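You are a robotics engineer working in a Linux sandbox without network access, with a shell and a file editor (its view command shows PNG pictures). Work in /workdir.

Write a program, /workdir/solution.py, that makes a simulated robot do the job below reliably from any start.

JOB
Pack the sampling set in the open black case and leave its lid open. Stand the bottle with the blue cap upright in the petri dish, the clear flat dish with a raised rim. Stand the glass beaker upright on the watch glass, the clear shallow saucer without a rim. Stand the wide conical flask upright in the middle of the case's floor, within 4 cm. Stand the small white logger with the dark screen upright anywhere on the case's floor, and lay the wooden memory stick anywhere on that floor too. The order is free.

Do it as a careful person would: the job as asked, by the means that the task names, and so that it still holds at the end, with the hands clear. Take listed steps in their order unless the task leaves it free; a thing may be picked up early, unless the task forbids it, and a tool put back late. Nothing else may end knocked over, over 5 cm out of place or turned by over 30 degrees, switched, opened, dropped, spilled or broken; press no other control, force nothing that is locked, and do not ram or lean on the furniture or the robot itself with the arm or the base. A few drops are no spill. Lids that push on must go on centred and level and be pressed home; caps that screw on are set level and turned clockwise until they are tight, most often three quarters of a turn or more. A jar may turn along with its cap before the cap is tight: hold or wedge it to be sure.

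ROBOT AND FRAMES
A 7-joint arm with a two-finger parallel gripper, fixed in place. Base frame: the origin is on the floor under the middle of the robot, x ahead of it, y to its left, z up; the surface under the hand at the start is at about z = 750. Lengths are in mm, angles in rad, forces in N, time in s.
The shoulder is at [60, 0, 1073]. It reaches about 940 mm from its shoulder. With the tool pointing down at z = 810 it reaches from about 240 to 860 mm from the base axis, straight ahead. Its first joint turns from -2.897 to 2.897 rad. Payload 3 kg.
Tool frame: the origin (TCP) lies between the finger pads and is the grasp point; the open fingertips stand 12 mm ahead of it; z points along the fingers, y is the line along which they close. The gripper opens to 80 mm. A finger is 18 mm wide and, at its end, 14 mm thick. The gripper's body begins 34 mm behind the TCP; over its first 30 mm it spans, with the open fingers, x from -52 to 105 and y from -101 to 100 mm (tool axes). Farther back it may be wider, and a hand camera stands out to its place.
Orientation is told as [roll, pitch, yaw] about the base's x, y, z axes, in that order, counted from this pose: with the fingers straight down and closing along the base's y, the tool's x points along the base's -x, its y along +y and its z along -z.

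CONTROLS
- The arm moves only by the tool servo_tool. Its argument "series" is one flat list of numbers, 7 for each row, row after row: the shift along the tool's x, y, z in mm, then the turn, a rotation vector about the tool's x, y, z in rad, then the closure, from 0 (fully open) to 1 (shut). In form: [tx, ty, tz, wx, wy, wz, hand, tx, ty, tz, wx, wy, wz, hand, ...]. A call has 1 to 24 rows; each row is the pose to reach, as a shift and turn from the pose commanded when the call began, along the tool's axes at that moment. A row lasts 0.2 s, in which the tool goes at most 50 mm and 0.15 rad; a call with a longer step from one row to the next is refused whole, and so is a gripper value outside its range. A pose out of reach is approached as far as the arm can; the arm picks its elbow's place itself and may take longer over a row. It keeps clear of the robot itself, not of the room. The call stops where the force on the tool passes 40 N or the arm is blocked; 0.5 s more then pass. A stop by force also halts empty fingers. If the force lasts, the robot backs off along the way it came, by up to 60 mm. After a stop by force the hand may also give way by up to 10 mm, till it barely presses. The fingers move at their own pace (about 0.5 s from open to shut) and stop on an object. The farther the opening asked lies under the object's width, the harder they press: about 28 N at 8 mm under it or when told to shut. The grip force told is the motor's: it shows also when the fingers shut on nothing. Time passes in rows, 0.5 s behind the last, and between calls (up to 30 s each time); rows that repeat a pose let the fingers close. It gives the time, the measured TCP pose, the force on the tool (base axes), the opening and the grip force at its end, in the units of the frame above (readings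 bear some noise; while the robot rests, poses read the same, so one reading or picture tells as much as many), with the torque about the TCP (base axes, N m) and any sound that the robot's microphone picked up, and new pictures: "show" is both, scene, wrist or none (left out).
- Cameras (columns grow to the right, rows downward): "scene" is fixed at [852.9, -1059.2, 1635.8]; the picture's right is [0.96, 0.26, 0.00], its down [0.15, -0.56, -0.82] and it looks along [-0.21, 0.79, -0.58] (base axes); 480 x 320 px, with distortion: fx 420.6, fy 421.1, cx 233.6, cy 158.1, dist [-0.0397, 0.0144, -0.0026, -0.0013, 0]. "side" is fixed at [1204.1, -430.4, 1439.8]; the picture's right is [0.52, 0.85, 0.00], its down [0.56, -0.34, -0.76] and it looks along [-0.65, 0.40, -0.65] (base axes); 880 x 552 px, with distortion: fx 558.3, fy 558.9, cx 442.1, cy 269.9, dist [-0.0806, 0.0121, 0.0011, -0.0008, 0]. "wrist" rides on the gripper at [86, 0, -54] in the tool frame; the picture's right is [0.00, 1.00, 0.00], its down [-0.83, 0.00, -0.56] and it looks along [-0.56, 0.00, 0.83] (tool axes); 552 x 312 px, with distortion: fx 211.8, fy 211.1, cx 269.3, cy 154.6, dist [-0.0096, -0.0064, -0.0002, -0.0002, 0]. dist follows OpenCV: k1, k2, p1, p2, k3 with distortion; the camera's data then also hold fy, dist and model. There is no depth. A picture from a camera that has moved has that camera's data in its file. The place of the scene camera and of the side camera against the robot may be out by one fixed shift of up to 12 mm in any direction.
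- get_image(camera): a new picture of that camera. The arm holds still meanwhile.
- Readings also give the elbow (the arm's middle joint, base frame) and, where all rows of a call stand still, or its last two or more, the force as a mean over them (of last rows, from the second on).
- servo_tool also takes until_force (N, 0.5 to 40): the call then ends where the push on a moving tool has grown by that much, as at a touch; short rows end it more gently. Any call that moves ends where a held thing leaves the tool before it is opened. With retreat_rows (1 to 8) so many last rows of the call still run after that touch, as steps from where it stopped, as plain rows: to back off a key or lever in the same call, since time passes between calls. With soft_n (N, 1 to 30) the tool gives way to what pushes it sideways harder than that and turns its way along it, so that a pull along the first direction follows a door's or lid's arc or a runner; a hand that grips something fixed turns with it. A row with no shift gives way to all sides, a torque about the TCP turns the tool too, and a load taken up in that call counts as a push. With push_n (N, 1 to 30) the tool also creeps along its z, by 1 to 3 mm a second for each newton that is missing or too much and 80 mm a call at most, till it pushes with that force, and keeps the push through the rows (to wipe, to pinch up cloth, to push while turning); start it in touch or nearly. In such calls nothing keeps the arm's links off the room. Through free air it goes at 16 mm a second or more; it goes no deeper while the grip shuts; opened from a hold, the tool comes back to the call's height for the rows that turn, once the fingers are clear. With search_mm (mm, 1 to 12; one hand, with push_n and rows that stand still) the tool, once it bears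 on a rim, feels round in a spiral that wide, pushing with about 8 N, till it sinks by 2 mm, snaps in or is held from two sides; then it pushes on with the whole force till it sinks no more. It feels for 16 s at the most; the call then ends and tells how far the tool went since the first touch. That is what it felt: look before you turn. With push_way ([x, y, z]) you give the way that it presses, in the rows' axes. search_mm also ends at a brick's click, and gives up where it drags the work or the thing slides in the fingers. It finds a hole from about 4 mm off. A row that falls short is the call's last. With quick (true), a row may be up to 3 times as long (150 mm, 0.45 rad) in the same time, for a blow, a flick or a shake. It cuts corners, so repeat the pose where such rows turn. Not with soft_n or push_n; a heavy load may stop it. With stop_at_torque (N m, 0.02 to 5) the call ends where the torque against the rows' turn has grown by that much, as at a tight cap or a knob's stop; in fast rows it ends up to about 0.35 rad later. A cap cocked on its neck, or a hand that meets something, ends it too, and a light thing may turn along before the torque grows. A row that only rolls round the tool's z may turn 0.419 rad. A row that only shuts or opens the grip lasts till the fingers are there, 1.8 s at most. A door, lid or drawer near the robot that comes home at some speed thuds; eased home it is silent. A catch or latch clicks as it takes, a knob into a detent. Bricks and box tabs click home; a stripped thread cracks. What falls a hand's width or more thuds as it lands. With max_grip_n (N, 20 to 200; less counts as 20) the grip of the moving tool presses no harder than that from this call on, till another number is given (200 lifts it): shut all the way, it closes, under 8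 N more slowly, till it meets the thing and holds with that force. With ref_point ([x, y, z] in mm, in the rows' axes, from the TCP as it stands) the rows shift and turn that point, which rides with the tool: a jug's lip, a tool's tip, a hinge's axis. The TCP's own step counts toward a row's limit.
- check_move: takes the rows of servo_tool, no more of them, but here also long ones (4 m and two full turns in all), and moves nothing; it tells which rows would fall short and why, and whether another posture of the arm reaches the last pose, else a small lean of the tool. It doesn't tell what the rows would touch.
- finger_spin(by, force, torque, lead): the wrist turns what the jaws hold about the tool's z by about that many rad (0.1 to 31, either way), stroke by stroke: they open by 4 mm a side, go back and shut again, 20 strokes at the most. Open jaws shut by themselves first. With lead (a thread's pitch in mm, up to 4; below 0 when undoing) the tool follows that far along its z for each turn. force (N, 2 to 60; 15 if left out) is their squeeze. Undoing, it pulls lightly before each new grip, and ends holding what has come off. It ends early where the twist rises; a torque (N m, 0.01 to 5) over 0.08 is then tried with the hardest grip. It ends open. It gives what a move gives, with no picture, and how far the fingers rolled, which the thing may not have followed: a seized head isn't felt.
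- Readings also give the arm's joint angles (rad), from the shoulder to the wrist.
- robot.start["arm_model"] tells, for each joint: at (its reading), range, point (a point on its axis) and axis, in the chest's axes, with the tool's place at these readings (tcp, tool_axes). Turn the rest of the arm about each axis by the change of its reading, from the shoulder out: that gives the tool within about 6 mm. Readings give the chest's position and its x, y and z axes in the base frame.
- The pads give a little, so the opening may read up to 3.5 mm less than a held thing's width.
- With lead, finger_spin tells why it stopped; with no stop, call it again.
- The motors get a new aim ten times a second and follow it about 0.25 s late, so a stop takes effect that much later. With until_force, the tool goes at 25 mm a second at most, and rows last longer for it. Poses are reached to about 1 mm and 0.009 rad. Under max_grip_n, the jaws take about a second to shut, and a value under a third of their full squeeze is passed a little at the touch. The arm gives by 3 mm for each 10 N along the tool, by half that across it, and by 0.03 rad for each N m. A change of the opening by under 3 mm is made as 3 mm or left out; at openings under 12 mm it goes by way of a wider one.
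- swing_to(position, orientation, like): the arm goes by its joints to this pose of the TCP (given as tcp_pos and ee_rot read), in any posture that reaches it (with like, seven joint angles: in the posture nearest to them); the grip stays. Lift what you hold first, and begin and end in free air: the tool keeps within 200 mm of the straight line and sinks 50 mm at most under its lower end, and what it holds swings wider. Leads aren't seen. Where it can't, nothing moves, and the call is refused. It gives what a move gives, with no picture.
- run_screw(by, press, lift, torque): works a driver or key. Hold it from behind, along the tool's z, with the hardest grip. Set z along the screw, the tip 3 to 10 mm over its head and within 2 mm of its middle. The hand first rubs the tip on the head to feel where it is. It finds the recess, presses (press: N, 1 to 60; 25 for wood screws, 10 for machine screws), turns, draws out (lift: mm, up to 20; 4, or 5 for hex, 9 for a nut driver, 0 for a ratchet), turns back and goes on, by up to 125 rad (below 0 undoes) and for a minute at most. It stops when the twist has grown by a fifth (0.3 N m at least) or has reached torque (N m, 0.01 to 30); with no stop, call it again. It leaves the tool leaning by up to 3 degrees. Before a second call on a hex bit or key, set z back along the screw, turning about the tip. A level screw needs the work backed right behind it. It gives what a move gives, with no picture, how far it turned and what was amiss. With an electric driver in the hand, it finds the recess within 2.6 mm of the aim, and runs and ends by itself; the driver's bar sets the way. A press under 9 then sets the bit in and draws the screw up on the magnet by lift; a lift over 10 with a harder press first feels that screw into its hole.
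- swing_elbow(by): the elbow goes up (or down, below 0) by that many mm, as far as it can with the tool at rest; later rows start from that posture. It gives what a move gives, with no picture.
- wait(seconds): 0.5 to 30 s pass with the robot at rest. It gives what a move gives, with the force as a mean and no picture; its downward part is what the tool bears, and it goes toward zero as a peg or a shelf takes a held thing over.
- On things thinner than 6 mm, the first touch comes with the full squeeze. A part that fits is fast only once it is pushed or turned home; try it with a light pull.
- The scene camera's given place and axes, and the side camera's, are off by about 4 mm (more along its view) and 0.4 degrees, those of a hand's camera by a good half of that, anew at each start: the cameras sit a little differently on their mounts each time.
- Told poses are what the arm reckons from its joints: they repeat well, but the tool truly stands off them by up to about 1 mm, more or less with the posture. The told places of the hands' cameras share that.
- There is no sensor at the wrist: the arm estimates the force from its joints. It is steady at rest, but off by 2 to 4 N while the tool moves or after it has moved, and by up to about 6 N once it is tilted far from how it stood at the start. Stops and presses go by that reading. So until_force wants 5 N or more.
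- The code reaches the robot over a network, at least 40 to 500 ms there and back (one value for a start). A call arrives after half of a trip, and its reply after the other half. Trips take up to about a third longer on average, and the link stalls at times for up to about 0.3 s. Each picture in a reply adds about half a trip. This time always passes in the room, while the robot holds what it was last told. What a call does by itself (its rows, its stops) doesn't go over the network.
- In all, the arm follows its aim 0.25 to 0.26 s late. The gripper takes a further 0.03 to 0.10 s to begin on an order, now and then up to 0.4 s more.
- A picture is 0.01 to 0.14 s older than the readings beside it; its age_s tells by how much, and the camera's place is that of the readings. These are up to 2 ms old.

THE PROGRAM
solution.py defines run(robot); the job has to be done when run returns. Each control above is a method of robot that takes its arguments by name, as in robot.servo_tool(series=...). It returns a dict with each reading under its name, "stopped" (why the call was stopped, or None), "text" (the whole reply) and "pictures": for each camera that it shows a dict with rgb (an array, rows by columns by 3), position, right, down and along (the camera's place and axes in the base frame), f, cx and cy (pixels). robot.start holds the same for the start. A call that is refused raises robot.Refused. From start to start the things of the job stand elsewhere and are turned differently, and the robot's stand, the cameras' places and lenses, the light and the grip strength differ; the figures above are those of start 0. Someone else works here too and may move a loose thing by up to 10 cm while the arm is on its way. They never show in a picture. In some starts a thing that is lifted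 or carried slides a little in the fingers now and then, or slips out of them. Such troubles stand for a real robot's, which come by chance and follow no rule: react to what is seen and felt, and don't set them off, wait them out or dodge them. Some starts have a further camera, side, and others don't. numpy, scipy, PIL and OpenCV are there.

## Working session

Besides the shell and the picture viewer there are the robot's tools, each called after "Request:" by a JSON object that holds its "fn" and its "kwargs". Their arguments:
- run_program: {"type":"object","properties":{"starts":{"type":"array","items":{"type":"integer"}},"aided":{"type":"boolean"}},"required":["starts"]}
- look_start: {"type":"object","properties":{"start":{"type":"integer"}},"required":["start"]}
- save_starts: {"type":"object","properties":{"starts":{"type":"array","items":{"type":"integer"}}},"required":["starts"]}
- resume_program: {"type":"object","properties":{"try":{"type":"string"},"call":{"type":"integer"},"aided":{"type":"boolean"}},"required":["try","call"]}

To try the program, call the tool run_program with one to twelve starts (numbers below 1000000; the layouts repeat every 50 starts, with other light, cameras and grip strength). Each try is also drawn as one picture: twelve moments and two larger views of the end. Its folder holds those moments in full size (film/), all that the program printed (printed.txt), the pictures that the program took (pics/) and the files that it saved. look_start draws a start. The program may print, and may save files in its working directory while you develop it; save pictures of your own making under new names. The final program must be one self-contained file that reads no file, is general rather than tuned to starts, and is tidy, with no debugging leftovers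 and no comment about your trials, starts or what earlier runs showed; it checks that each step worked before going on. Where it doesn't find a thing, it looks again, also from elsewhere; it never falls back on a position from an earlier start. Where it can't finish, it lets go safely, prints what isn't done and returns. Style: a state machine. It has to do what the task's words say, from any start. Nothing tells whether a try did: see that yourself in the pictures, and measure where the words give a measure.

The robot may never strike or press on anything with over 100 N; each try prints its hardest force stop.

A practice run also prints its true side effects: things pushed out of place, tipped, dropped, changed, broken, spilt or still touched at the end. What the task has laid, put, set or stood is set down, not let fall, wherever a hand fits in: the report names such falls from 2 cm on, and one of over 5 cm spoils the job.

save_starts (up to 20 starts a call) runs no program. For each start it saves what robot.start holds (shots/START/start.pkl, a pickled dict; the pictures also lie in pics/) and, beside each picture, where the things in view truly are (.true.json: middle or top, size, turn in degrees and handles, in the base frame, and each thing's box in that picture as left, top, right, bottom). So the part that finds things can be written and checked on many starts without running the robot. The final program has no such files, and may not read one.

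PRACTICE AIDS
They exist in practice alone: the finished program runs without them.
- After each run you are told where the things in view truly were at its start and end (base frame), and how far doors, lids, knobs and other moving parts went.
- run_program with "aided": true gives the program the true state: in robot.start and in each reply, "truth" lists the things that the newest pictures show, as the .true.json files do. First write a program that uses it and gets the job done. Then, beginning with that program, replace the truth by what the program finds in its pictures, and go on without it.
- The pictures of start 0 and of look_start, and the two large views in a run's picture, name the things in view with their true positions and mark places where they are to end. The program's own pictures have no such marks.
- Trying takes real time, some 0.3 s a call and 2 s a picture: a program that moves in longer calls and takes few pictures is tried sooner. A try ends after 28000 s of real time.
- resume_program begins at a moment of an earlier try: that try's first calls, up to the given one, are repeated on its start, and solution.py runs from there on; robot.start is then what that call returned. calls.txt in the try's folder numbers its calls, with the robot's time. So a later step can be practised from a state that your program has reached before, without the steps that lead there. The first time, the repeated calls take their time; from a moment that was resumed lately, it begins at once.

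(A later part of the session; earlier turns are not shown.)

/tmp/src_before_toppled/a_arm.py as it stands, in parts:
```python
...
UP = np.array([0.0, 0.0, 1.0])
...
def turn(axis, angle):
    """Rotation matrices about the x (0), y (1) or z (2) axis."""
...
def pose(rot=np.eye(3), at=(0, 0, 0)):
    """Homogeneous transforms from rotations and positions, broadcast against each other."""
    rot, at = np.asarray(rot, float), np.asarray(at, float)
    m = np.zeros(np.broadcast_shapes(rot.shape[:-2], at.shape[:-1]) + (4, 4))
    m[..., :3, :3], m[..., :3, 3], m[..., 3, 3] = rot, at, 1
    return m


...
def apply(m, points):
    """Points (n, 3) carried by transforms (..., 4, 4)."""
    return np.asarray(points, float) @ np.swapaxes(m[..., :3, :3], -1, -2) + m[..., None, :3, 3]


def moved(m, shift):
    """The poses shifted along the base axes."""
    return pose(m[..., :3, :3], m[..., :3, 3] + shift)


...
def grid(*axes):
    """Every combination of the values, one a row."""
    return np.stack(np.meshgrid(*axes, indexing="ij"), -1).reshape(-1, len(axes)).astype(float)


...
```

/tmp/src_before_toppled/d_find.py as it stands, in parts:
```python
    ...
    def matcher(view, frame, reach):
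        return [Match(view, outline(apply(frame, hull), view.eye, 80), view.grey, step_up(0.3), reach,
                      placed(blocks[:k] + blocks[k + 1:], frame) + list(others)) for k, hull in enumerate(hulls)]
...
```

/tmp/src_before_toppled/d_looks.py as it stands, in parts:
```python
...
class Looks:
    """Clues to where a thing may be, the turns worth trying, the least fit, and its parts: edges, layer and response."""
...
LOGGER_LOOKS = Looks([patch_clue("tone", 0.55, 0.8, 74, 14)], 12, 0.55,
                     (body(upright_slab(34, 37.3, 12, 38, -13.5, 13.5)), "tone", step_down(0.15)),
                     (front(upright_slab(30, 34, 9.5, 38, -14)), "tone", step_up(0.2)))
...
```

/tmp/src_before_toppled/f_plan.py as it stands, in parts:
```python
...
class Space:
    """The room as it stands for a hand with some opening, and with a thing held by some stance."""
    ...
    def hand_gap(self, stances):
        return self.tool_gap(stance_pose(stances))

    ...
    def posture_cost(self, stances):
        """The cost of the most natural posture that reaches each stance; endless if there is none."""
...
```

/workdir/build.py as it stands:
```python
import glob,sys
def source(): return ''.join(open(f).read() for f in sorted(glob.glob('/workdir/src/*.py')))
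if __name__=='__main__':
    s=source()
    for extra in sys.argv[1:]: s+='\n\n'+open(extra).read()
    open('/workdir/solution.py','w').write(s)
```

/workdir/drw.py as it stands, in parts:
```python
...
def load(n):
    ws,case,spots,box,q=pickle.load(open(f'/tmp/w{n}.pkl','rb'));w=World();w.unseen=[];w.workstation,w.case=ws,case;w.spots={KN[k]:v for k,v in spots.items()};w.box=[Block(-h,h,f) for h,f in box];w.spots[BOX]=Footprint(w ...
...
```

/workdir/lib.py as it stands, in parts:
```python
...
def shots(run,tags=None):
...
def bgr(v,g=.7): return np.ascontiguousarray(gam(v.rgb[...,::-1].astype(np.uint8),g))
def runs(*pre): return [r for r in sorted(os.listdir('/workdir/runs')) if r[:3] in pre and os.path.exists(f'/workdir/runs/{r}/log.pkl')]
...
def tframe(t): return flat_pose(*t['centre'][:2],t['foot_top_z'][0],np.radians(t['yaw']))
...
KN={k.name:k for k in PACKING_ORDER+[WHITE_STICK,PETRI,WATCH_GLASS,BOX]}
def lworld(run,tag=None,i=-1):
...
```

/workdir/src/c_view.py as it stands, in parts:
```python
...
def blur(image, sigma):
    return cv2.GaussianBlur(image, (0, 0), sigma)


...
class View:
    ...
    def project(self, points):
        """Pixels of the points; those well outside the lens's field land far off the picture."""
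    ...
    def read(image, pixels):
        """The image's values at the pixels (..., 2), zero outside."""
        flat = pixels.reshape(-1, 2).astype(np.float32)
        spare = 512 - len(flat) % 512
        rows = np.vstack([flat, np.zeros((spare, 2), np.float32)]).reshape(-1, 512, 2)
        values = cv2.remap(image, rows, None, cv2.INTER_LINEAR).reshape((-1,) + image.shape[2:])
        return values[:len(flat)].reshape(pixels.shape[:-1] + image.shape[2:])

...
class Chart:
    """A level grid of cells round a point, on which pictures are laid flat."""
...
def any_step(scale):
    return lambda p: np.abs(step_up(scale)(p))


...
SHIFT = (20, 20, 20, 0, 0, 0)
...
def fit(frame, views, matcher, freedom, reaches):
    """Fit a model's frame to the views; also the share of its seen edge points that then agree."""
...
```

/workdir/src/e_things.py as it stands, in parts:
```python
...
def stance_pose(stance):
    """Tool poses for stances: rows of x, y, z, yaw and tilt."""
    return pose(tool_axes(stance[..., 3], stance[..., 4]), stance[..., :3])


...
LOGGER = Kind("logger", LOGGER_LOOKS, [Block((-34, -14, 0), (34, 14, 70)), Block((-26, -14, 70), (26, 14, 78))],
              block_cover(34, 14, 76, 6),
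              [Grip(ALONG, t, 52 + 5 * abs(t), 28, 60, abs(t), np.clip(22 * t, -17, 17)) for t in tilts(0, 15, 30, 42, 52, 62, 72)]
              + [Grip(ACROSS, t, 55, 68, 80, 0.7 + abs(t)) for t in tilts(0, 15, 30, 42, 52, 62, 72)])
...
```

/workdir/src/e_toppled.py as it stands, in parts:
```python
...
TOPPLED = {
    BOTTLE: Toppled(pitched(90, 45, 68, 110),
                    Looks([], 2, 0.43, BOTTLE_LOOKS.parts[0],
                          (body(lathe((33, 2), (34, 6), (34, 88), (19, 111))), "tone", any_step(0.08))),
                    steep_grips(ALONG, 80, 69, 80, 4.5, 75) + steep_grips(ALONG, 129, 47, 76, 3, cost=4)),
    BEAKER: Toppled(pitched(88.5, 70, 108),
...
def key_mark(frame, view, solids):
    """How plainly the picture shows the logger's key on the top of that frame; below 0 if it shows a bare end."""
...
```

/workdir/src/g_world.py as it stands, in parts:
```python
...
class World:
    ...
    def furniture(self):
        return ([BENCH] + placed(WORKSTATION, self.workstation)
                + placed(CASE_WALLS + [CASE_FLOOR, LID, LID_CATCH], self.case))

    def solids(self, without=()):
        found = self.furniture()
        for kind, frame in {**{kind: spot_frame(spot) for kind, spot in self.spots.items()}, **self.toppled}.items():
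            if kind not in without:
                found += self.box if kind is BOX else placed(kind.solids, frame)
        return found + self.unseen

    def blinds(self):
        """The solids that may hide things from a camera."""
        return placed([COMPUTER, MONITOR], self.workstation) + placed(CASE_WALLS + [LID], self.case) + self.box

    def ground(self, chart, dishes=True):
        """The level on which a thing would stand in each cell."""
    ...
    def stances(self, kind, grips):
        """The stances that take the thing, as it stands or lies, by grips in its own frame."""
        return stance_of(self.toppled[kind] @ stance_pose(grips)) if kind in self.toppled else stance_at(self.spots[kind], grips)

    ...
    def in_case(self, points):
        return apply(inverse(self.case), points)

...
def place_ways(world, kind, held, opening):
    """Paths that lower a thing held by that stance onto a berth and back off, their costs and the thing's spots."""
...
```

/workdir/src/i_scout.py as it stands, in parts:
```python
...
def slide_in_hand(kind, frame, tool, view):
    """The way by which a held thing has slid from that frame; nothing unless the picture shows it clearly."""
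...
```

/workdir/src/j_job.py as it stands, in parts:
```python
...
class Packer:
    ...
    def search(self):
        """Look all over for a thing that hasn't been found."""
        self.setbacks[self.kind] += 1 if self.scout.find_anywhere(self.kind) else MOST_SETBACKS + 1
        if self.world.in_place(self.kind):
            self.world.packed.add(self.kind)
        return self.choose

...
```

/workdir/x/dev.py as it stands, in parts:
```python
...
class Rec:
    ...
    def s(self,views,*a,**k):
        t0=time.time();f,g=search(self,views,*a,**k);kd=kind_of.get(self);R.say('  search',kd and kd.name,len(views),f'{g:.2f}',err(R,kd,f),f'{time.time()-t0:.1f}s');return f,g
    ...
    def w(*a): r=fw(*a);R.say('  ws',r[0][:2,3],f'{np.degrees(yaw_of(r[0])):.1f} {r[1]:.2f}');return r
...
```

```bash
cd /workdir; for s in 3 8 13 14 19 23; do echo "=== $s"; grep -E "^(take_toppled|recover|turn_back|retry|release|SUMMARY)|^  (seek_toppled|key|shows_toppled|plan|toppled)" runs/028_start$s/log.txt | cut -c1-230 | awk '{printf "%s;", $0} /^recover|^SUMM/{print ""}' | sed 's/  */ /g' | cut -c1-900; done
```

```text
=== 3
 plan logger w28 tilt15 n2 3s;recover logger;
 toppled logger 0.87 e[0.5 0.3 0.5] t90/90 1s; key True [ 0. 0. 6.3 -0. 0. ] [ 0.4 0. -0. 4.8 0. ]; seek_toppled logger e[0.4 0.1 0.4] t91/90; plan logger None 0s; plan logger None 0s; plan beaker w69 tilt-22 n3 2s; plan logger None 0s; plan logger None 0s; plan beaker w69 tilt-38 n3 2s;recover beaker;
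 toppled beaker 0.52 e[-1. 1.4 1.9] t88/90 2s; seek_toppled beaker e[-0. -0.3 -2.8] t89/90; plan logger None 0s; plan beaker None 0s; plan bottle w47 tilt-20 n3 3s; plan logger w28 tilt75 n3 1s;take_toppled logger; shows_toppled logger 0.7417363606748127; toppled logger 0.50 e[ 0.6 -0.1 -3.5] t90/0 2s; toppled logger 0.54 e[222.4 152. -25.6] t97/0 2s; toppled logger 0.55 e[219.5 152. -23.2] t98/0 2s; toppled logger 0.38 e[-1.2 0.1 -3.5] t90/0 2s; toppled logger 0.48 e[-1.3 0. -3.5] t90/0 2s; plan beaker None 0s; plan flask None 1s; plan flask None 1s; plan flask None 1s; plan flask None 1s; plan flask None 1s; plan flask None 1s; plan flask None 1s; plan flask None 1s; plan flask None 1s; plan flask None 1s; plan flask None 1s;SUMMARY woo!BAD(z846,t0) log!BAD(z750,t0) bea62!BAD(z744,t90) bot5 fla296!BAD(z750,t0) 670s calls170 recover logger; relocate logger; noplan logger; moved lab beak
=== 8
 plan logger w68 tilt-30 n1 2s;recover logger;
 toppled logger 0.87 e[-1.1 -0.2 0.5] t90/90 1s; key True [ 0. 0. 6.6 -0. 0. ] [ 0. 1. 0. 1.3 -0. ]; seek_toppled logger e[ 0. 0.6 -0.5] t90/90; plan logger None 0s; plan logger None 0s; plan beaker w69 tilt-15 n3 2s; plan logger None 0s; plan bottle w47 tilt-20 n3 2s; plan logger None 0s; plan flask w35 tilt-15 n2 2s;recover flask;
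 toppled flask 0.65 e[-0.6 0.3 1.7] t99/99 2s; seek_toppled flask e[ 1. -0.1 -0.3] t99/99; plan logger None 0s; plan flask w35 tilt-55 n3 1s;take_toppled flask; shows_toppled flask 0.45886698671077425;recover flask;
 toppled flask 0.34 e[-291.1 6.2 769.6] t120/99 2s; toppled flask 0.26 e[ 27.1 54.9 781. ] t76/99 2s; toppled flask 0.28 e[ 78.9 54.7 755.7] t99/99 2s; toppled flask 0.31 e[ 91.8 54.4 755.7] t99/99 2s; toppled flask 0.26 e[ 91.8 55.1 755.7] t99/99 2s; toppled flask 0.35 e[ 77.8 68.1 781. ] t76/99 2s; plan logger None 0s;SUMMARY woo!BAD(z846,t0) log!BAD(z754,t90) bea3 bot3 fla233!BAD(z-39,t99) 563s calls171 recover logger; relocate logger; noplan logger; recover flask; relocate flask; take_toppled flask; stop@hoist flask:stopped in row 7: the held;
=== 13
 plan logger w28 tilt42 n1 2s;recover logger;
 toppled logger 0.54 e[-365.6 -103.5 137.4] t92/90 1s; toppled logger 0.60 e[-352. -196. 119.3] t92/90 2s; toppled logger 0.57 e[-172.6 42.4 142.5] t101/90 2s; toppled logger 0.52 e[-420.5 -185.2 150.4] t71/90 2s; toppled logger 0.56 e[-279.2 -208.3 143.5] t90/90 2s; toppled logger 0.58 e[-429.3 -196.2 126.6] t105/90 2s; plan beaker w69 tilt-15 n2 2s; plan bottle w47 tilt-20 n3 2s; plan flask w35 tilt0 n1 1s;recover flask;
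 toppled flask 0.53 e[-1.4 1.2 1.7] t99/99 2s; seek_toppled flask e[-0.6 -0.3 0.2] t99/99; plan flask w35 tilt85 n2 1s;take_toppled flask; shows_toppled flask 0.491071524366475; plan flask w35 tilt0 n1 1s;SUMMARY woo!BAD(z846,t0) log!BAD(z611,t90) bea3 bot4 fla7 685s calls186 recover logger; relocate logger; recover flask; relocate flask; take_toppled flask; relocate flask;
=== 14
 plan logger w28 tilt-42 n2 4s; plan beaker w69 tilt-22 n2 2s;recover beaker;
 toppled beaker 0.64 e[ 0.3 0.2 -0.2] t93/89 2s; seek_toppled beaker e[-0.3 0.2 0.9] t92/89; plan beaker None 0s; plan bottle w47 tilt-20 n2 2s;recover bottle;
 toppled bottle 0.28 e[ -0.7 -33.2 14. ] t34/0 2s; plan beaker w69 tilt-65 n3 1s;take_toppled beaker; shows_toppled beaker 0.6011648055309287;recover beaker;
 toppled beaker 0.47 e[-2.1 1.2 2.9] t88/87 2s; seek_toppled beaker e[-0.7 2.7 0.9] t96/87; plan beaker None 0s; plan bottle w47 tilt-20 n2 3s; toppled bottle 0.29 e[-11.6 -43.6 7.1] t44/0 2s; plan beaker None 0s; plan bottle w47 tilt-20 n1 2s; plan beaker None 0s; plan flask w35 tilt-15 n1 2s;recover flask;
 toppled flask 0.44 e[-49.4 43.5 -11.5] t104/84 2s; toppled flask 0.53 e[-1.1 -1.7 -2.9] t83/84 2s; seek_toppled flask e[-0.8 -0.8 -1.6] t83/84; plan beaker None 0s; plan flask w35 tilt35 n3 1s;take_toppled flask; shows_toppled flask 0.5522743505100871; plan beaker None 0s; plan flask w35 tilt0 n1 1s; plan beaker None 0s; plan beaker None 0s;SUMMARY woo!BAD(z846,t0) log bea189!BAD(z747,t87) bot4 fla17 919s calls254 stop@hoist beaker:stopped in row 8: the held thing left the tool; the commande; recover beaker; moved lab beaker 6 t89 @recover beaker; relocate beaker; mo;
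=== 19
 plan logger w28 tilt-52 n3 2s;release logger; plan logger w28 tilt-52 n2 2s;release logger; plan logger w28 tilt-52 n2 2s;release logger; plan logger w28 tilt-52 n2 2s;recover logger;
 toppled logger 0.88 e[-1. 0.3 -1.5] t90/90 1s; key True [ 0. 0.2 7.1 -0. -0. ] [-0. -0. -0. -1.5 0. ]; seek_toppled logger e[-0.1 0.1 0.7] t91/90; plan logger None 0s; plan logger None 0s; plan beaker w69 tilt-30 n2 2s; plan logger None 0s; plan bottle w47 tilt45 n2 2s;recover bottle;
 toppled bottle 0.54 e[ 1.9 -0.8 0. ] t90/90 2s; seek_toppled bottle e[ 1.2 -0.3 0.3] t91/90; plan logger None 0s; plan bottle w69 tilt75 n2 2s;take_toppled bottle; shows_toppled bottle 0.68861920489955; plan logger None 0s; plan bottle w47 tilt-30 n2 2s; plan logger None 0s; plan flask w35 tilt30 n2 2s; plan logger None 0s; plan flask w35 tilt-30 n2 2s; plan logger None 0s;SUMMARY woo!BAD(z846,t0) log!BAD(z776,t90) bea2 bot1 fla9 726s calls248 slide@try_hold logger [-10.5 8.1 -0. ] true[ 0.1 0.1 -1. ]; release logger; relocate logger; slide@try_hold logger [-10.3 8.1 0.4] true[ 0.6 -0.4 -0. ;
=== 23
 plan logger w68 tilt-52 n2 3s;recover logger;
 toppled logger 0.92 e[ 1. -0.1 0.5] t90/90 1s; key True [ 0. 0. 6.5 -0. -0. ] [-0. 0.2 0. -1.2 -0. ]; seek_toppled logger e[0.4 0.1 0.7] t89/90; plan logger None 0s; plan logger None 0s; plan beaker w69 tilt-15 n2 2s;recover beaker;
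 toppled beaker 0.45 e[0.7 0.9 4.9] t88/89 2s; seek_toppled beaker e[1.1 1. 2.4] t90/89; plan logger None 0s; plan beaker w69 tilt85 n3 1s;take_toppled beaker; shows_toppled beaker 0.5816181878241186; plan logger None 0s; plan logger None 0s; plan beaker w69 tilt-15 n2 2s; plan logger None 0s; plan bottle w47 tilt-20 n3 3s; plan logger None 0s; plan flask None 1s; plan flask None 1s; plan flask None 1s; plan flask None 1s; plan flask None 1s; plan flask None 1s; plan flask None 1s; plan flask None 1s; plan flask None 1s; plan flask None 1s; plan flask None 1s;SUMMARY woo!BAD(z846,t0) log!BAD(z754,t90) bea2 bot2 fla303!BAD(z750,t0) 561s calls164 recover logger; relocate logger; noplan logger; recover beaker; relocate beaker; take_toppled beaker; relocate beaker; noplan flask;
```

```bash
cd /workdir && for s in 8 14; do awk '/^take_toppled/{f=1;n=0} f&&n++<16' runs/028_start$s/log.txt | cut -c1-170 | head -17; done; echo; awk '/^take_toppled/{f=1;n=0} f&&n++<60' runs/028_start3/log.txt | grep -v "^    " | cut -c1-150 | head -24; grep -B3 -A1 "  slide" runs/028_start19/log.txt | head -12 | cut -c1-150; grep -o "stop@[^;]*" runs/028_start14/log.txt
```

```text
take_toppled flask
    140 swing 250 [487.7, -179.5, 979.0] [-0.8, 2.3, 0.1] 79.6 0.1  
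    141 swing 251 [491.4, -266.3, 929.9] [0.7, 1.6, -0.3] 79.6 0.1  
    142 swing 252 [491.8, -266.3, 820.4] [0.1, 2.4, -0.8] 79.6 0.1  
    143 pic [425.0, -193.0, 780.0] [711.0, 850.0] -150.0 99
  shows_toppled flask 0.45886698671077425
    144 servo 254 [491.7, -266.2, 820.4] [0.8, 2.2, 0.0] 69.7 0.1  
    145 servo 257 [461.2, -232.7, 773.1] [-0.3, 0.6, 0.9] 69.7 0.1  
    146 servo 258 [461.2, -232.8, 773.1] [-0.2, 0.6, 0.9] 36.0 28.6  
    147 servo 259 [461.8, -232.6, 798.9] [1.0, 0.7, -1.8] 36.0 29.1  
hoist flask
    148 servo 261 [461.6, -232.6, 848.5] [1.2, 0.4, 0.8] 24.5 0.1 stopped in row 7: the held thing left the tool; the commanded pose is now the measured one 
recover flask
    149 servo 262 [461.6, -232.6, 848.4] [1.3, 0.3, 0.8] 79.9 0.1  ['heard: thud']
  MOVED conical flask [ 422. -240.  780.] [ 410. -396.   56.] 124
relocate flask
take_toppled beaker
    102 swing 181 [545.5, 199.5, 1017.6] [-0.1, 1.2, 1.9] 80.0 0.0  
    103 swing 184 [419.5, 137.7, 955.5] [-0.3, 0.8, -0.2] 80.0 0.0  
    104 swing 186 [419.5, 137.2, 845.5] [0.1, 1.5, 1.7] 80.0 0.1  
    105 pic [451.0, 197.0, 783.0] [735.0, 832.0] 150.0 89
  shows_toppled beaker 0.6011648055309287
    106 servo 189 [433.7, 163.4, 787.5] [1.2, 1.3, 1.9] 80.0 0.0  
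    107 servo 190 [433.6, 163.4, 787.3] [1.1, 1.3, 1.9] 70.0 38.0  
    108 servo 191 [433.4, 164.0, 812.2] [1.1, 1.3, 1.1] 70.0 37.8  
hoist beaker
    109 servo 197 [433.0, 163.4, 1002.3] [0.4, 1.3, 0.5] 70.0 37.5  
    110 servo 198 [433.0, 163.8, 1010.1] [0.8, 2.1, 0.2] 70.0 37.9  
carry beaker
    111 swing 200 [433.4, 193.0, 1024.4] [1.9, 1.4, 0.5] 70.0 38.1  
    112 swing 202 [445.0, 255.1, 972.2] [-0.2, 2.7, -0.8] 70.0 38.0  
    113 swing 206 [493.4, 345.1, 1076.9] [-0.8, 2.3, -0.8] 69.5 37.7  
take_toppled flask

take_toppled logger
  shows_toppled logger 0.7417363606748127
hoist logger
carry logger
aim logger
  slide [-0. -0. -0.] true [ 0.4 -0.1 -1. ] 1
set_down logger
check logger
  confirm logger True 0.36 shift 1.2 single e[0.3 0.4] z0 y1 now e[0.3 0.4] z0 y1 
relocate logger
  search logger 2 0.23 e[ 50.  139.5] z0 y32 0.8s
  search logger 3 0.19 e[ 70.1 145. ] z0 y-176 1.1s
  toppled logger 0.50 e[ 0.6 -0.1 -3.5] t90/0 2s
  search logger 3 0.21 e[ 64.5 144.8] z0 y40 1.1s
  toppled logger 0.54 e[222.4 152.  -25.6] t97/0 2s
  search logger 3 0.22 e[ 65.1 129.7] z0 y132 1.2s
  toppled logger 0.55 e[219.5 152.  -23.2] t98/0 2s
  search logger 3 0.18 e[ 65.9 128.6] z0 y133 1.2s
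  toppled logger 0.38 e[-1.2  0.1 -3.5] t90/0 2s
  search logger 3 0.19 e[ 38.1 130.4] z0 y-175 1.1s
  toppled logger 0.48 e[-1.3  0.  -3.5] t90/0 2s
choose logger
  plan beaker None 0s
  plan flask None 1s
    31 servo 54 [948.3, 64.5, 927.0] [-0.5, 1.4, -1.1] 27.8 21.8  
try_hold logger
    32 pic [962.0, 54.0, 908.0] [870.0, 947.0] 142.0 0
  slide [-10.5   8.1  -0. ] true [ 0.1  0.1 -1. ] 0
    33 servo 58 [947.9, 64.4, 902.5] [-0.5, 0.3, 1.7] 27.8 22.0 stopped in row 15: the force on the tool changed by as much as was asked; the commande
--
    49 servo 83 [947.7, 64.9, 927.1] [-0.8, 0.8, -1.1] 27.8 21.9  
try_hold logger
    50 pic [962.0, 54.0, 909.0] [871.0, 947.0] 142.0 0
  slide [-10.3   8.1   0.4] true [ 0.6 -0.4 -0. ] 0
    51 servo 87 [948.0, 64.8, 902.5] [-0.8, 0.3, 1.4] 27.8 21.5 stopped in row 15: the force on the tool changed by as much as was asked; the commande
--
stop@hoist beaker:stopped in row 8: the held thing left the tool
stop@relocate beaker:the force on the tool passed its limit at 40 N (the readings
```

```bash
cd /workdir && awk '/^carry beaker/{f=1;n=0} f&&n++<48' runs/028_start14/log.txt | cut -c1-200 | grep -v " pic" | head -44
```

```text
carry beaker
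    111 swing 200 [433.4, 193.0, 1024.4] [1.9, 1.4, 0.5] 70.0 38.1  
    112 swing 202 [445.0, 255.1, 972.2] [-0.2, 2.7, -0.8] 70.0 38.0  
    113 swing 206 [493.4, 345.1, 1076.9] [-0.8, 2.3, -0.8] 69.5 37.7  
    114 swing 207 [494.0, 345.6, 907.4] [1.5, 1.7, 0.8] 68.5 37.8  
aim beaker
  slide [-0.  0.  0.] true [-0.3  4.6 -2. ] 2
set_down beaker
    116 servo 221 [659.4, 76.9, 895.4] [0.0, 4.1, 0.7] 68.2 38.4 stopped in row 24: the force on the tool changed by as much as was asked; the commanded pose now lie 
  MOVED water bottle [627.  70. 822.] [692.  23. 822.] 0
    117 servo 225 [659.4, 145.2, 879.3] [0.2, 1.2, -0.5] 68.2 38.0  
    118 servo 226 [659.2, 145.5, 879.3] [0.3, 1.5, 0.1] 80.0 0.0  
    119 servo 229 [659.1, 144.5, 948.4] [0.9, 1.4, 0.4] 80.0 0.0  
recover beaker
relocate beaker
    120 swing 232 [620.2, 143.8, 956.5] [0.0, 1.5, 0.8] 80.0 0.0  
    121 swing 234 [644.3, 117.9, 976.3] [0.5, 2.1, -1.0] 80.0 0.1  
    123 swing 236 [653.0, 43.4, 976.1] [0.3, 2.6, 0.9] 80.0 0.0  
  search beaker 2 0.30 e[  44.  -127.4] z7 0.2s
  toppled beaker 0.47 e[-2.1  1.2  2.9] t88/87 2s
    125 swing 240 [685.1, 62.1, 1029.2] [0.2, 3.1, -0.1] 80.0 0.1  
    126 swing 241 [692.9, 63.0, 940.0] [0.0, 1.6, 10.9] 75.2 0.1 the force on the tool passed its limit at 40 N (the readings are from after the stop); the commanded ['stops so far: 1, the hardest at 
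    127 swing 243 [678.6, 66.9, 963.6] [1.3, 1.7, 1.8] 76.0 0.1  ['stops so far: 1, the hardest at 40 N']
  MOVED water bottle [691.  24. 822.] [690.  17. 822.] 0
    128 swing 245 [591.9, 225.9, 966.3] [1.7, -0.5, 3.8] 76.0 0.0  ['stops so far: 1, the hardest at 40 N']
    129 swing 246 [591.9, 226.3, 855.8] [1.2, 0.1, 4.3] 76.0 0.0  ['stops so far: 1, the hardest at 40 N']
    131 swing 248 [591.5, 226.5, 966.0] [1.1, 0.2, 1.9] 76.0 0.0  ['stops so far: 1, the hardest at 40 N']
    132 swing 249 [610.0, 169.6, 956.2] [0.2, 0.7, 1.4] 76.0 0.1  ['stops so far: 1, the hardest at 40 N']
  search beaker 4 0.20 e[-8.9  5.9] z7 0.2s
  seek_toppled beaker e[-0.7  2.7  0.9] t96/87
choose beaker
  plan beaker None 0s
  plan bottle w47 tilt-20 n2 3s
approach bottle
    134 swing 254 [604.9, 45.3, 969.9] [2.5, 1.8, 1.2] 76.0 0.1  ['stops so far: 1, the hardest at 40 N']
    135 swing 256 [626.3, 47.1, 944.8] [1.1, 1.4, 0.6] 76.0 0.0  ['stops so far: 1, the hardest at 40 N']
  confirm bottle False 0.05 shift 0.8 single e[-63.   52.4] z0 now e[-63.8  52.9] z0 
relocate bottle
    137 swing 259 [579.5, 122.3, 989.3] [1.2, 2.2, 0.5] 76.0 0.0  ['stops so far: 1, the hardest at 40 N']
    138 swing 261 [611.6, 106.3, 976.3] [1.6, 3.1, -0.2] 76.0 0.2  ['stops so far: 1, the hardest at 40 N']
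    140 swing 263 [619.3, 31.8, 976.5] [-0.4, 2.4, 0.1] 76.0 0.0  ['stops so far: 1, the hardest at 40 N']
```

```bash
cd /workdir && cat > t59.py <<'EOF'
from lib import *
def crop(s,z=2): return cv2.resize(bgr(s['view'],.8),None,fx=z,fy=z)
S=shots('028_start19');s=[s for s in S if s['tag'].startswith('try_hold logger')][0];v=s['view'];t=s['all']['room logger'];f=tframe(t);im=crop(s)
for fr,col in ((f,(0,255,0)),(moved(f,[-10.5,8.1,0]),(0,0,255))):
    for shape,_,_ in LOGGER_LOOKS.parts:
        for q in v.project(shape(fr,v.eye)[0]): cv2.circle(im,tuple((q*2+.5).round().astype(int).tolist()),1,col,-1)
    print(fit(fr,[v],LOGGER_LOOKS.matcher(),SHIFT,(4,3))[1])
S=shots('028_start3');R=[s for s in S if s['tag'].startswith('relocate logger')]
cv2.imwrite('v/a.png',np.vstack([im,np.hstack([crop(R[-6],1),crop(R[-5],1)])]))
EOF
python t59.py
```

```text
0.0
0.2250010649588975
```

View /workdir/v/a.png

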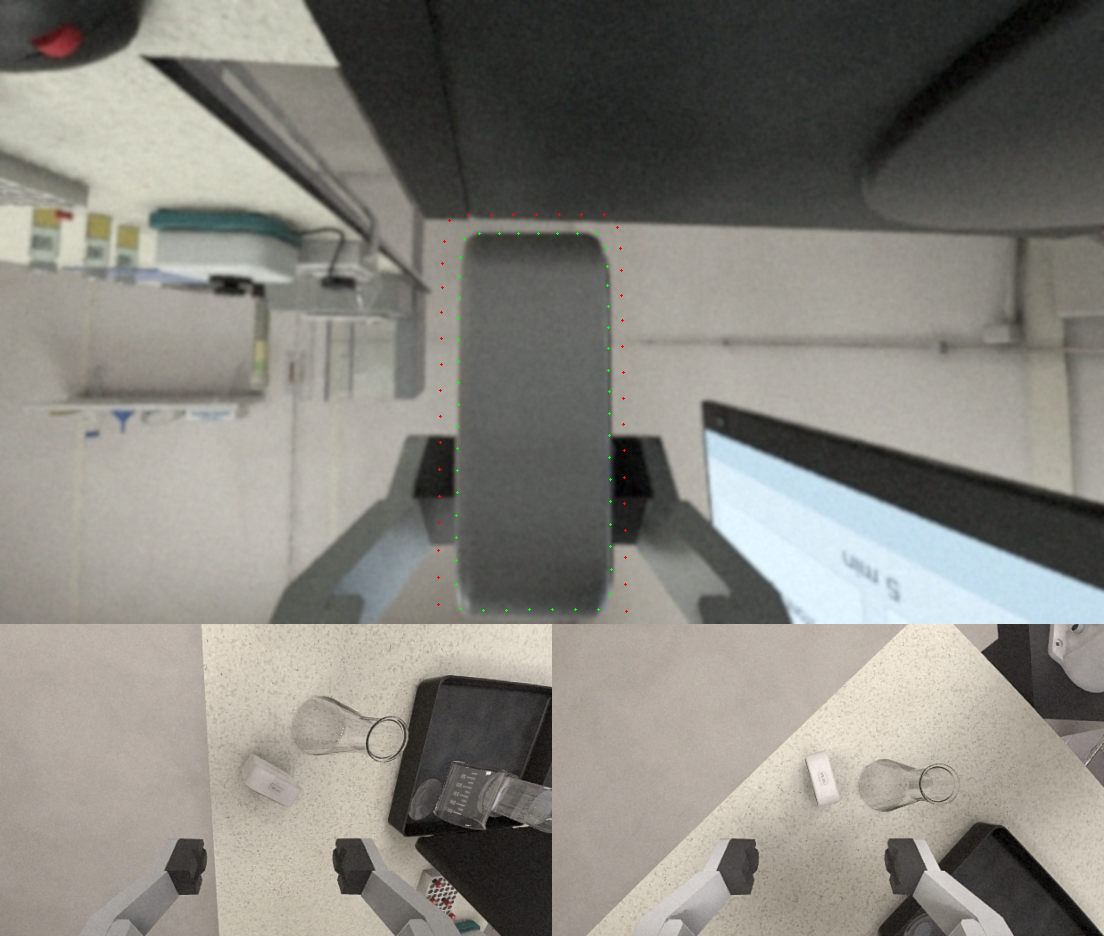

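```bash
cd /workdir && cat > t60.py <<'EOF'
from lib import *
from copy import copy
for run in ('028_start8','028_start23','028_start19','028_start3'):
  for k in ('logger','beaker'):
    try: w,d=lworld(run,'choose '+k,-1 if k=='beaker' else 1)
    except IndexError: continue
    kind=KN[k]
    if kind not in w.toppled: continue
    f=w.toppled[kind];print(run,k,w.in_case([f[:3,3],apply(f,[kind.height*UP])[0]]).round().tolist(),f[:3,2],[x.name for x in w.spots])
    sp=Space(w.solids(without=[kind]),80)
    for g in TOPPLED[kind].grips:
        st=w.stances(kind,g.stances);lv=np.abs(f@stance_pose(g.stances))[:,2,1]<.3
        for s,h in zip(st[lv],g.stances[lv]):
            if abs(s[4])<1.3:
                ways,pl,_=place_ways(w,kind,h,g.opening)
                print('  %d/%d gap%.0f post%.1f place%d|'%(np.degrees(s[4]),np.degrees(h[4]),Space(sp.solids,g.opening).hand_gap(s[None])[0],sp.posture_cost(s[None])[0],len(pl)),end='')
    print()
EOF
python t60.py > /tmp/a.txt 2>&1 &
cat > t61.py <<'EOF'
from lib import *
A=LOGGER_LOOKS;B=Looks(A.clues,12,.6,(A.parts[0][0],'tone',any_step(.12)),A.parts[1])
for r in runs('025','026')+['028_start19','028_start3']:
    S=shots(r);o=r[9:];W=pickle.load(open(f'runs/{r}/worlds.pkl','rb'));w,_=lworld(r,'choose',0)
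    mid=apply(w.workstation,[(170,110,0)])[0];V=[s for s in S if s['tag'].startswith('survey') and s['cam']=='wrist'][-2:]
    t=V[-1]['all'].get('room logger')
    ch=Chart(mid,230,2);g=w.ground(ch);al=g==846
    for L in (A,B):
        f,a=L.search([s['view'] for s in V],ch,g,al,w.blinds());f2,b=L.search([s['view'] for s in V],ch,g,al&(np.linalg.norm(ch.xy-t['centre'][:2],axis=-1)>70),w.blinds())
        o+=f' | {a:.2f} e{np.linalg.norm(f[:2,3]-t["centre"][:2]):.1f} false {b:.2f}'
    for s in S:
        if s['tag'].split()[0] in('try_hold','aim') and s['tag'].endswith('logger'):
            t=s['all']['room logger'];f=tframe(t);o+=' ;'
            for L in (A,B):
                LOGGER.looks=L;o+=f' {fit(f,[s["view"]],L.matcher(),SHIFT,(4,3))[1]:.2f}/{np.linalg.norm(slide_in_hand(LOGGER,f,s["tool"],s["view"])):.0f}'
    print(o[:170],flush=True)
EOF
timeout 570 python t61.py; cat /tmp/a.txt
```

```text
218 | 0.75 e1.9 false 0.22 | 0.85 e1.8 false 0.33 ; 0.50/0 0.52/0 ; 0.56/0 0.57/0
243 | 0.69 e0.9 false 0.23 | 0.64 e1.8 false 0.24 ; 0.47/0 0.64/0 ; 0.58/0 0.67/0
251 | 0.79 e2.6 false 0.19 | 0.80 e2.6 false 0.31 ; 0.53/0 0.50/0
253 | 0.77 e0.1 false 0.23 | 0.80 e0.2 false 0.28 ; 0.53/0 0.66/0 ; 0.54/0 0.56/0
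254 | 0.85 e0.8 false 0.27 | 0.87 e0.8 false 0.29 ; 0.73/0 0.72/0 ; 0.70/0 0.73/0 ; 0.63/0 0.59/0
256 | 0.78 e1.3 false 0.20 | 0.80 e1.3 false 0.30 ; 0.57/0 0.58/0 ; 0.65/0 0.65/0
258 | 0.70 e0.2 false 0.18 | 0.78 e0.2 false 0.23 ; 0.44/0 0.43/0 ; 0.50/0 0.64/0
259 | 0.76 e0.3 false 0.25 | 0.81 e0.2 false 0.33 ; 0.50/0 0.52/0 ; 0.47/0 0.47/0
260 | 0.71 e0.7 false 0.36 | 0.70 e0.7 false 0.34 ; 0.56/0 0.59/0 ; 0.68/0 0.68/0
261 | 0.82 e0.5 false 0.20 | 0.89 e0.5 false 0.30 ; 0.58/0 0.58/0 ; 0.52/0 0.59/0
263 | 0.66 e0.7 false 0.21 | 0.73 e0.7 false 0.23 ; 0.64/0 0.63/0 ; 0.69/0 0.70/0
264 | 0.77 e1.5 false 0.19 | 0.79 e1.4 false 0.33 ; 0.48/0 0.60/0 ; 0.40/0 0.50/0
265 | 0.71 e1.9 false 0.19 | 0.76 e1.6 false 0.27 ; 0.52/0 0.56/0 ; 0.74/0 0.74/0
266 | 0.81 e1.2 false 0.23 | 0.85 e1.3 false 0.24 ; 0.66/0 0.70/0 ; 0.55/0 0.68/0
267 | 0.75 e1.7 false 0.21 | 0.77 e1.7 false 0.29 ; 0.33/0 0.51/0 ; 0.61/0 0.64/0
268 | 0.75 e0.3 false 0.28 | 0.85 e0.2 false 0.31 ; 0.47/0 0.39/0 ; 0.52/0 0.55/0
269 | 0.83 e0.4 false 0.29 | 0.84 e0.4 false 0.29 ; 0.64/0 0.64/0 ; 0.70/0 0.70/0
271 | 0.82 e0.3 false 0.35 | 0.83 e0.3 false 0.37 ; 0.69/0 0.69/0 ; 0.30/0 0.59/0
272 | 0.74 e0.5 false 0.24 | 0.81 e0.7 false 0.28 ; 0.53/0 0.67/0 ; 0.57/0 0.47/0
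273 | 0.75 e0.9 false 0.38 | 0.79 e0.8 false 0.40 ; 0.36/0 0.39/0 ; 0.61/0 0.60/0
274 | 0.64 e1.2 false 0.39 | 0.73 e1.1 false 0.40 ; 0.50/0 0.51/0 ; 0.72/0 0.70/0
275 | 0.73 e2.0 false 0.25 | 0.79 e1.8 false 0.22 ; 0.36/0 0.41/0 ; 0.53/0 0.50/0
276 | 0.71 e1.6 false 0.28 | 0.70 e1.7 false 0.33 ; 0.44/0 0.61/0 ; 0.50/0 0.56/0
306 | 0.79 e1.4 false 0.34 | 0.80 e1.4 false 0.37 ; 0.67/0 0.64/0 ; 0.61/0 0.61/0 ; 0.59/0 0.62/0
19 | 0.81 e0.1 false 0.24 | 0.81 e0.1 false 0.28 ; 0.00/13 0.64/0 ; 0.09/14 0.62/0 ; 0.00/0 0.65/0 ; 0.00/0 0.65/0
3 | 0.82 e0.3 false 0.25 | 0.86 e0.4 false 0.32 ; 0.48/0 0.65/0 ; 0.55/0 0.55/0 ; 0.30/0 0.36/0
028_start3 beaker [[28.0, 1.0, 36.0], [35.0, 95.0, 38.0]] [ 0.66 -0.75  0.02] ['bottle', 'beaker', 'flask', 'logger', 'wooden memory stick', 'white memory stick', 'watch glass', 'petri dish']
  3/-85 gap-18 postinf place0|  13/-75 gap-25 postinf place0|  23/-65 gap-40 postinf place39|  33/-55 gap-34 postinf place40|  43/-45 gap-29 postinf place40|  53/-35 gap-27 postinf place40|  -53/35 gap-27 postinf place40|  -43/45 gap-29 postinf place40|  -33/55 gap-34 postinf place40|  -23/65 gap-40 postinf place40|  -13/75 gap-25 postinf place40|  -3/85 gap-8 postinf place40|
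```

```bash
cd /workdir && sed -i "s/lworld(run,'choose '+k,-1 if k=='beaker' else 1)/lworld(run,'choose',-1)/" t60.py && python t60.py 2>&1 | cut -c1-420
```

```text
028_start8 logger [[-21.0, -61.0, 17.0], [-96.0, -82.0, 18.0]] [-0.27  0.96  0.01] ['bottle', 'beaker', 'logger', 'wooden memory stick', 'white memory stick', 'watch glass', 'petri dish']
  4/-85 gap-11 post1.0 place0|  14/-75 gap-10 post0.7 place0|  24/-65 gap-10 post0.5 place0|  34/-55 gap-13 post0.4 place0|  44/-45 gap-15 post0.4 place40|  54/-35 gap-16 post0.7 place40|  -54/35 gap-40 post1.1 place40|  -44/45 gap-21 post1.0 place40|  -34/55 gap-9 post1.7 place40|  -24/65 gap-10 post1.7 place40|  -14/75 gap-10 post0.6 place40|  -4/85 gap-11 post1.2 place40|
028_start23 logger [[1.0, -15.0, 18.0], [-77.0, -25.0, 19.0]] [-0.12  0.99  0.01] ['bottle', 'beaker', 'flask', 'logger', 'wooden memory stick', 'white memory stick', 'watch glass', 'petri dish']
  4/-85 gap-34 postinf place0|  14/-75 gap-41 postinf place0|  24/-65 gap-44 postinf place0|  34/-55 gap-43 postinf place0|  44/-45 gap-40 postinf place40|  54/-35 gap-35 postinf place40|  -54/35 gap-38 post1.3 place40|  -44/45 gap-40 post1.0 place40|  -34/55 gap-43 post1.3 place40|  -24/65 gap-44 post2.4 place40|  -14/75 gap-41 post1.6 place40|  -4/85 gap-34 post2.1 place40|
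028_start19 logger [[460.0, 110.0, 41.0], [481.0, 35.0, 40.0]] [ 0.87 -0.49 -0.01] ['bottle', 'beaker', 'flask', 'logger', 'wooden memory stick', 'white memory stick', 'black box', 'watch glass', 'petri dish']
  5/-85 gap-11 post0.5 place0|  15/-75 gap-14 postinf place0|  25/-65 gap-17 postinf place0|  35/-55 gap-19 postinf place0|  45/-45 gap-27 postinf place40|  55/-35 gap-31 postinf place40|  -55/35 gap-31 postinf place40|  -45/45 gap-38 postinf place40|  -35/55 gap-19 postinf place40|  -25/65 gap-17 postinf place40|  -15/75 gap-14 postinf place40|  -5/85 gap-11 post0.5 place40|
028_start3 beaker [[28.0, 1.0, 36.0], [35.0, 95.0, 38.0]] [ 0.66 -0.75  0.02] ['bottle', 'beaker', 'flask', 'wooden memory stick', 'white memory stick', 'watch glass', 'petri dish']
  3/-85 gap-18 postinf place0|  13/-75 gap-25 postinf place0|  23/-65 gap-40 postinf place40|  33/-55 gap-34 postinf place40|  43/-45 gap-29 postinf place40|  53/-35 gap-27 postinf place40|  -53/35 gap-27 postinf place40|  -43/45 gap-29 postinf place40|  -33/55 gap-34 postinf place40|  -23/65 gap-40 postinf place40|  -13/75 gap-25 postinf place40|  -3/85 gap-8 postinf place40|
```

```bash
cd /workdir && python - <<'EOF'
s=open('t60.py').read()
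s=s.replace("try: w,d=lworld(run,'choose',-1)","try: w,d=next(x for x in (lworld(run,'choose',i) for i in range(20)) if KN[k] in x[0].toppled)")
s=s.replace("    print()","    st=w.stances(kind,TOPPLED[kind].grips[-13 if k=='logger' else -1].stances);print('\\n',[(i,round(float(Space([s],80).hand_gap(st).max()))) for i,s in enumerate(sp.solids) if Space([s],80).hand_gap(st).max()<3],len(w.furniture()))")
open('t60.py','w').write(s)
EOF
python t60.py 2>&1 | cut -c1-420
```

```text
028_start8 logger [[-21.0, -61.0, 17.0], [-96.0, -82.0, 18.0]] [-0.27  0.96  0.01] ['bottle', 'beaker', 'flask', 'logger', 'wooden memory stick', 'white memory stick', 'watch glass', 'petri dish']
  4/-85 gap-11 post0.4 place0|  14/-75 gap-10 post0.4 place0|  24/-65 gap-10 post0.3 place0|  34/-55 gap-13 post0.3 place0|  44/-45 gap-15 post0.4 place40|  54/-35 gap-16 post0.7 place40|  -54/35 gap-40 post1.1 place40|  -44/45 gap-21 post1.0 place40|  -34/55 gap-9 post1.7 place40|  -24/65 gap-10 post1.7 place40|  -14/75 gap-10 post0.6 place40|  -4/85 gap-11 post1.2 place40|
 [(18, -9)] 25
028_start23 logger [[1.0, -15.0, 18.0], [-77.0, -25.0, 19.0]] [-0.12  0.99  0.01] ['bottle', 'beaker', 'flask', 'logger', 'wooden memory stick', 'white memory stick', 'watch glass', 'petri dish']
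  4/-85 gap-1 post0.4 place0|  14/-75 gap-1 post0.4 place0|  24/-65 gap-0 post0.3 place0|  34/-55 gap1 post0.3 place0|  44/-45 gap-7 post0.4 place40|  54/-35 gap-12 post1.0 place40|  -54/35 gap-38 post1.3 place40|  -44/45 gap-19 post0.8 place40|  -34/55 gap-6 post0.8 place40|  -24/65 gap-7 post1.7 place40|  -14/75 gap-1 post1.0 place40|  -4/85 gap-1 post1.7 place40|
 [(35, -1)] 25
028_start23 beaker [[-120.0, -318.0, 35.0], [-163.0, -402.0, 36.0]] [-0.89  0.45  0.01] ['bottle', 'beaker', 'flask', 'logger', 'wooden memory stick', 'white memory stick', 'watch glass', 'petri dish']
  4/-85 gap2 post0.5 place0|  14/-75 gap0 post0.4 place0|  24/-65 gap-1 post0.4 place40|  34/-55 gap-1 post0.7 place40|  44/-45 gap-2 postinf place40|  54/-35 gap-2 postinf place40|  -54/35 gap-22 postinf place40|  -44/45 gap-3 postinf place40|  -34/55 gap-1 post0.9 place40|  -24/65 gap-1 post1.3 place40|  -14/75 gap0 post1.8 place40|  -4/85 gap2 post0.6 place40|
 [(9, 2)] 25
028_start19 logger [[460.0, 110.0, 41.0], [481.0, 35.0, 40.0]] [ 0.87 -0.49 -0.01] ['bottle', 'beaker', 'flask', 'logger', 'wooden memory stick', 'white memory stick', 'black box', 'watch glass', 'petri dish']
  5/-85 gap-11 post0.5 place0|  15/-75 gap-14 postinf place0|  25/-65 gap-17 postinf place0|  35/-55 gap-19 postinf place0|  45/-45 gap-27 postinf place40|  55/-35 gap-31 postinf place38|  -55/35 gap-31 postinf place40|  -45/45 gap-38 postinf place40|  -35/55 gap-19 postinf place40|  -25/65 gap-17 postinf place40|  -15/75 gap-14 postinf place40|  -5/85 gap-11 post0.5 place39|
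 [(1, 1)] 25
028_start3 logger [[44.0, -63.0, 39.0], [111.0, -103.0, 38.0]] [-0.97 -0.25 -0.02] ['bottle', 'beaker', 'flask', 'logger', 'wooden memory stick', 'white memory stick', 'watch glass', 'petri dish']
  6/-85 gap-13 post2.4 place0|  16/-75 gap-25 postinf place0|  26/-65 gap-31 postinf place0|  36/-55 gap-37 postinf place0|  46/-45 gap-34 postinf place40|  56/-35 gap-44 postinf place40|  -56/35 gap-44 post0.8 place40|  -46/45 gap-34 post0.8 place40|  -36/55 gap-37 post0.7 place40|  -26/65 gap-31 post0.7 place40|  -16/75 gap-25 post0.6 place40|  -6/85 gap-13 post0.5 place40|
 [(0, -70), (18, -4), (21, 1)] 25
028_start3 beaker [[28.0, 1.0, 36.0], [35.0, 95.0, 38.0]] [ 0.66 -0.75  0.02] ['bottle', 'beaker', 'flask', 'logger', 'wooden memory stick', 'white memory stick', 'watch glass', 'petri dish']
  3/-85 gap-18 postinf place0|  13/-75 gap-25 postinf place0|  23/-65 gap-40 postinf place39|  33/-55 gap-34 postinf place40|  43/-45 gap-29 postinf place40|  53/-35 gap-27 postinf place40|  -53/35 gap-27 postinf place40|  -43/45 gap-29 postinf place40|  -33/55 gap-34 postinf place40|  -23/65 gap-40 postinf place40|  -13/75 gap-25 postinf place40|  -3/85 gap-8 postinf place40|
 [] 25
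```

```bash
cd /workdir && cat > t62.py <<'EOF'
from lib import *
rows=[]
for run in ('028_start3','028_start8','028_start19','028_start23'):
    w,d=next(x for x in (lworld(run,'choose',i) for i in range(20)) if LOGGER in x[0].toppled);f=w.toppled[LOGGER]
    V=[s['view'] for s in shots(run) if s['tag'].startswith('relocate logger') and s['n']<=d['n']][-3:-1];row=[]
    for fr in (f,f@pose(turn(1,np.pi),76*UP)):
        v=max(V,key=lambda v:(v.eye-fr[:3,3])@fr[:3,2])
        xs,ys=np.meshgrid(np.arange(-40,40,.25),np.arange(-20,20,.25));P=apply(fr,np.stack([xs,ys,xs*0+76.5],-1).reshape(-1,3)).reshape(xs.shape+(3,))
        im=v.read(bgr(v,1),v.project(P));cv2.putText(im,f'{1000*key_mark(fr,v,[]):.1f}',(2,12),0,.45,(0,255,0));row.append(im)
    rows.append(np.hstack(row))
cv2.imwrite('v/a.png',np.vstack(rows))
EOF
python t62.py
```

```text
(no output)
```

View /workdir/v/a.png

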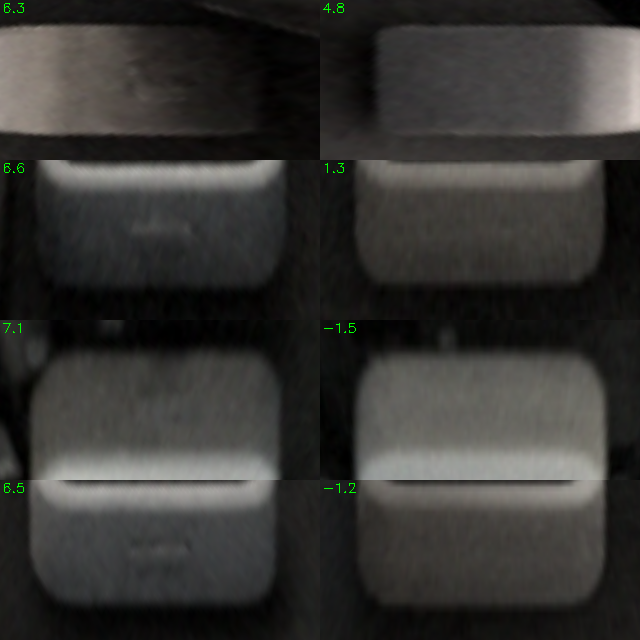

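```bash
cd /workdir && cat > t63.py <<'EOF'
from lib import *
D=[]
for run in ('028_start3','028_start8','028_start19','028_start23'):
    w,d=next(x for x in (lworld(run,'choose',i) for i in range(20)) if LOGGER in x[0].toppled);f=w.toppled[LOGGER]
    V=[s['view'] for s in shots(run) if s['tag'].startswith('relocate logger') and s['n']<=d['n']][-3:-1]
    D.append([(fr,max(V,key=lambda v:(v.eye-fr[:3,3])@fr[:3,2])) for fr in (f,f@pose(turn(1,np.pi),76*UP))])
for s1,s2,half in ((1.2,4,12),(1.5,5,12),(2,5,12),(1,3,11),(1.5,4,11)):
  out=[]
  for pair in D:
    for fr,v in pair:
        P=apply(fr,grid(np.arange(-20,21),np.arange(-8,9),[76.5]));t=v.read(v.tone,v.project(P)).reshape(41,17)
        t=t-t.mean(0);t=t-t.mean(1,keepdims=True)
        b=blur(t,s1)-blur(t,s2);out.append(1000*b[20-half:21+half].std())
  print(s1,s2,np.reshape(out,(-1,2)).T.round(1).tolist())
EOF
python t63.py
```

```text
1.2 4 [[10.5, 12.399999618530273, 7.699999809265137, 8.0], [3.700000047683716, 4.599999904632568, 2.4000000953674316, 2.5999999046325684]]
1.5 5 [[10.899999618530273, 12.300000190734863, 7.900000095367432, 6.699999809265137], [3.5999999046325684, 4.400000095367432, 2.200000047683716, 2.200000047683716]]
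2 5 [[8.899999618530273, 9.600000381469727, 6.300000190734863, 4.5], [2.799999952316284, 3.299999952316284, 1.7000000476837158, 1.600000023841858]]
1 3 [[9.800000190734863, 11.600000381469727, 7.099999904632568, 8.5], [3.5999999046325684, 4.5, 2.4000000953674316, 2.799999952316284]]
1.5 4 [[9.0, 10.699999809265137, 6.800000190734863, 6.5], [3.0, 3.700000047683716, 1.899999976158142, 2.0]]
```

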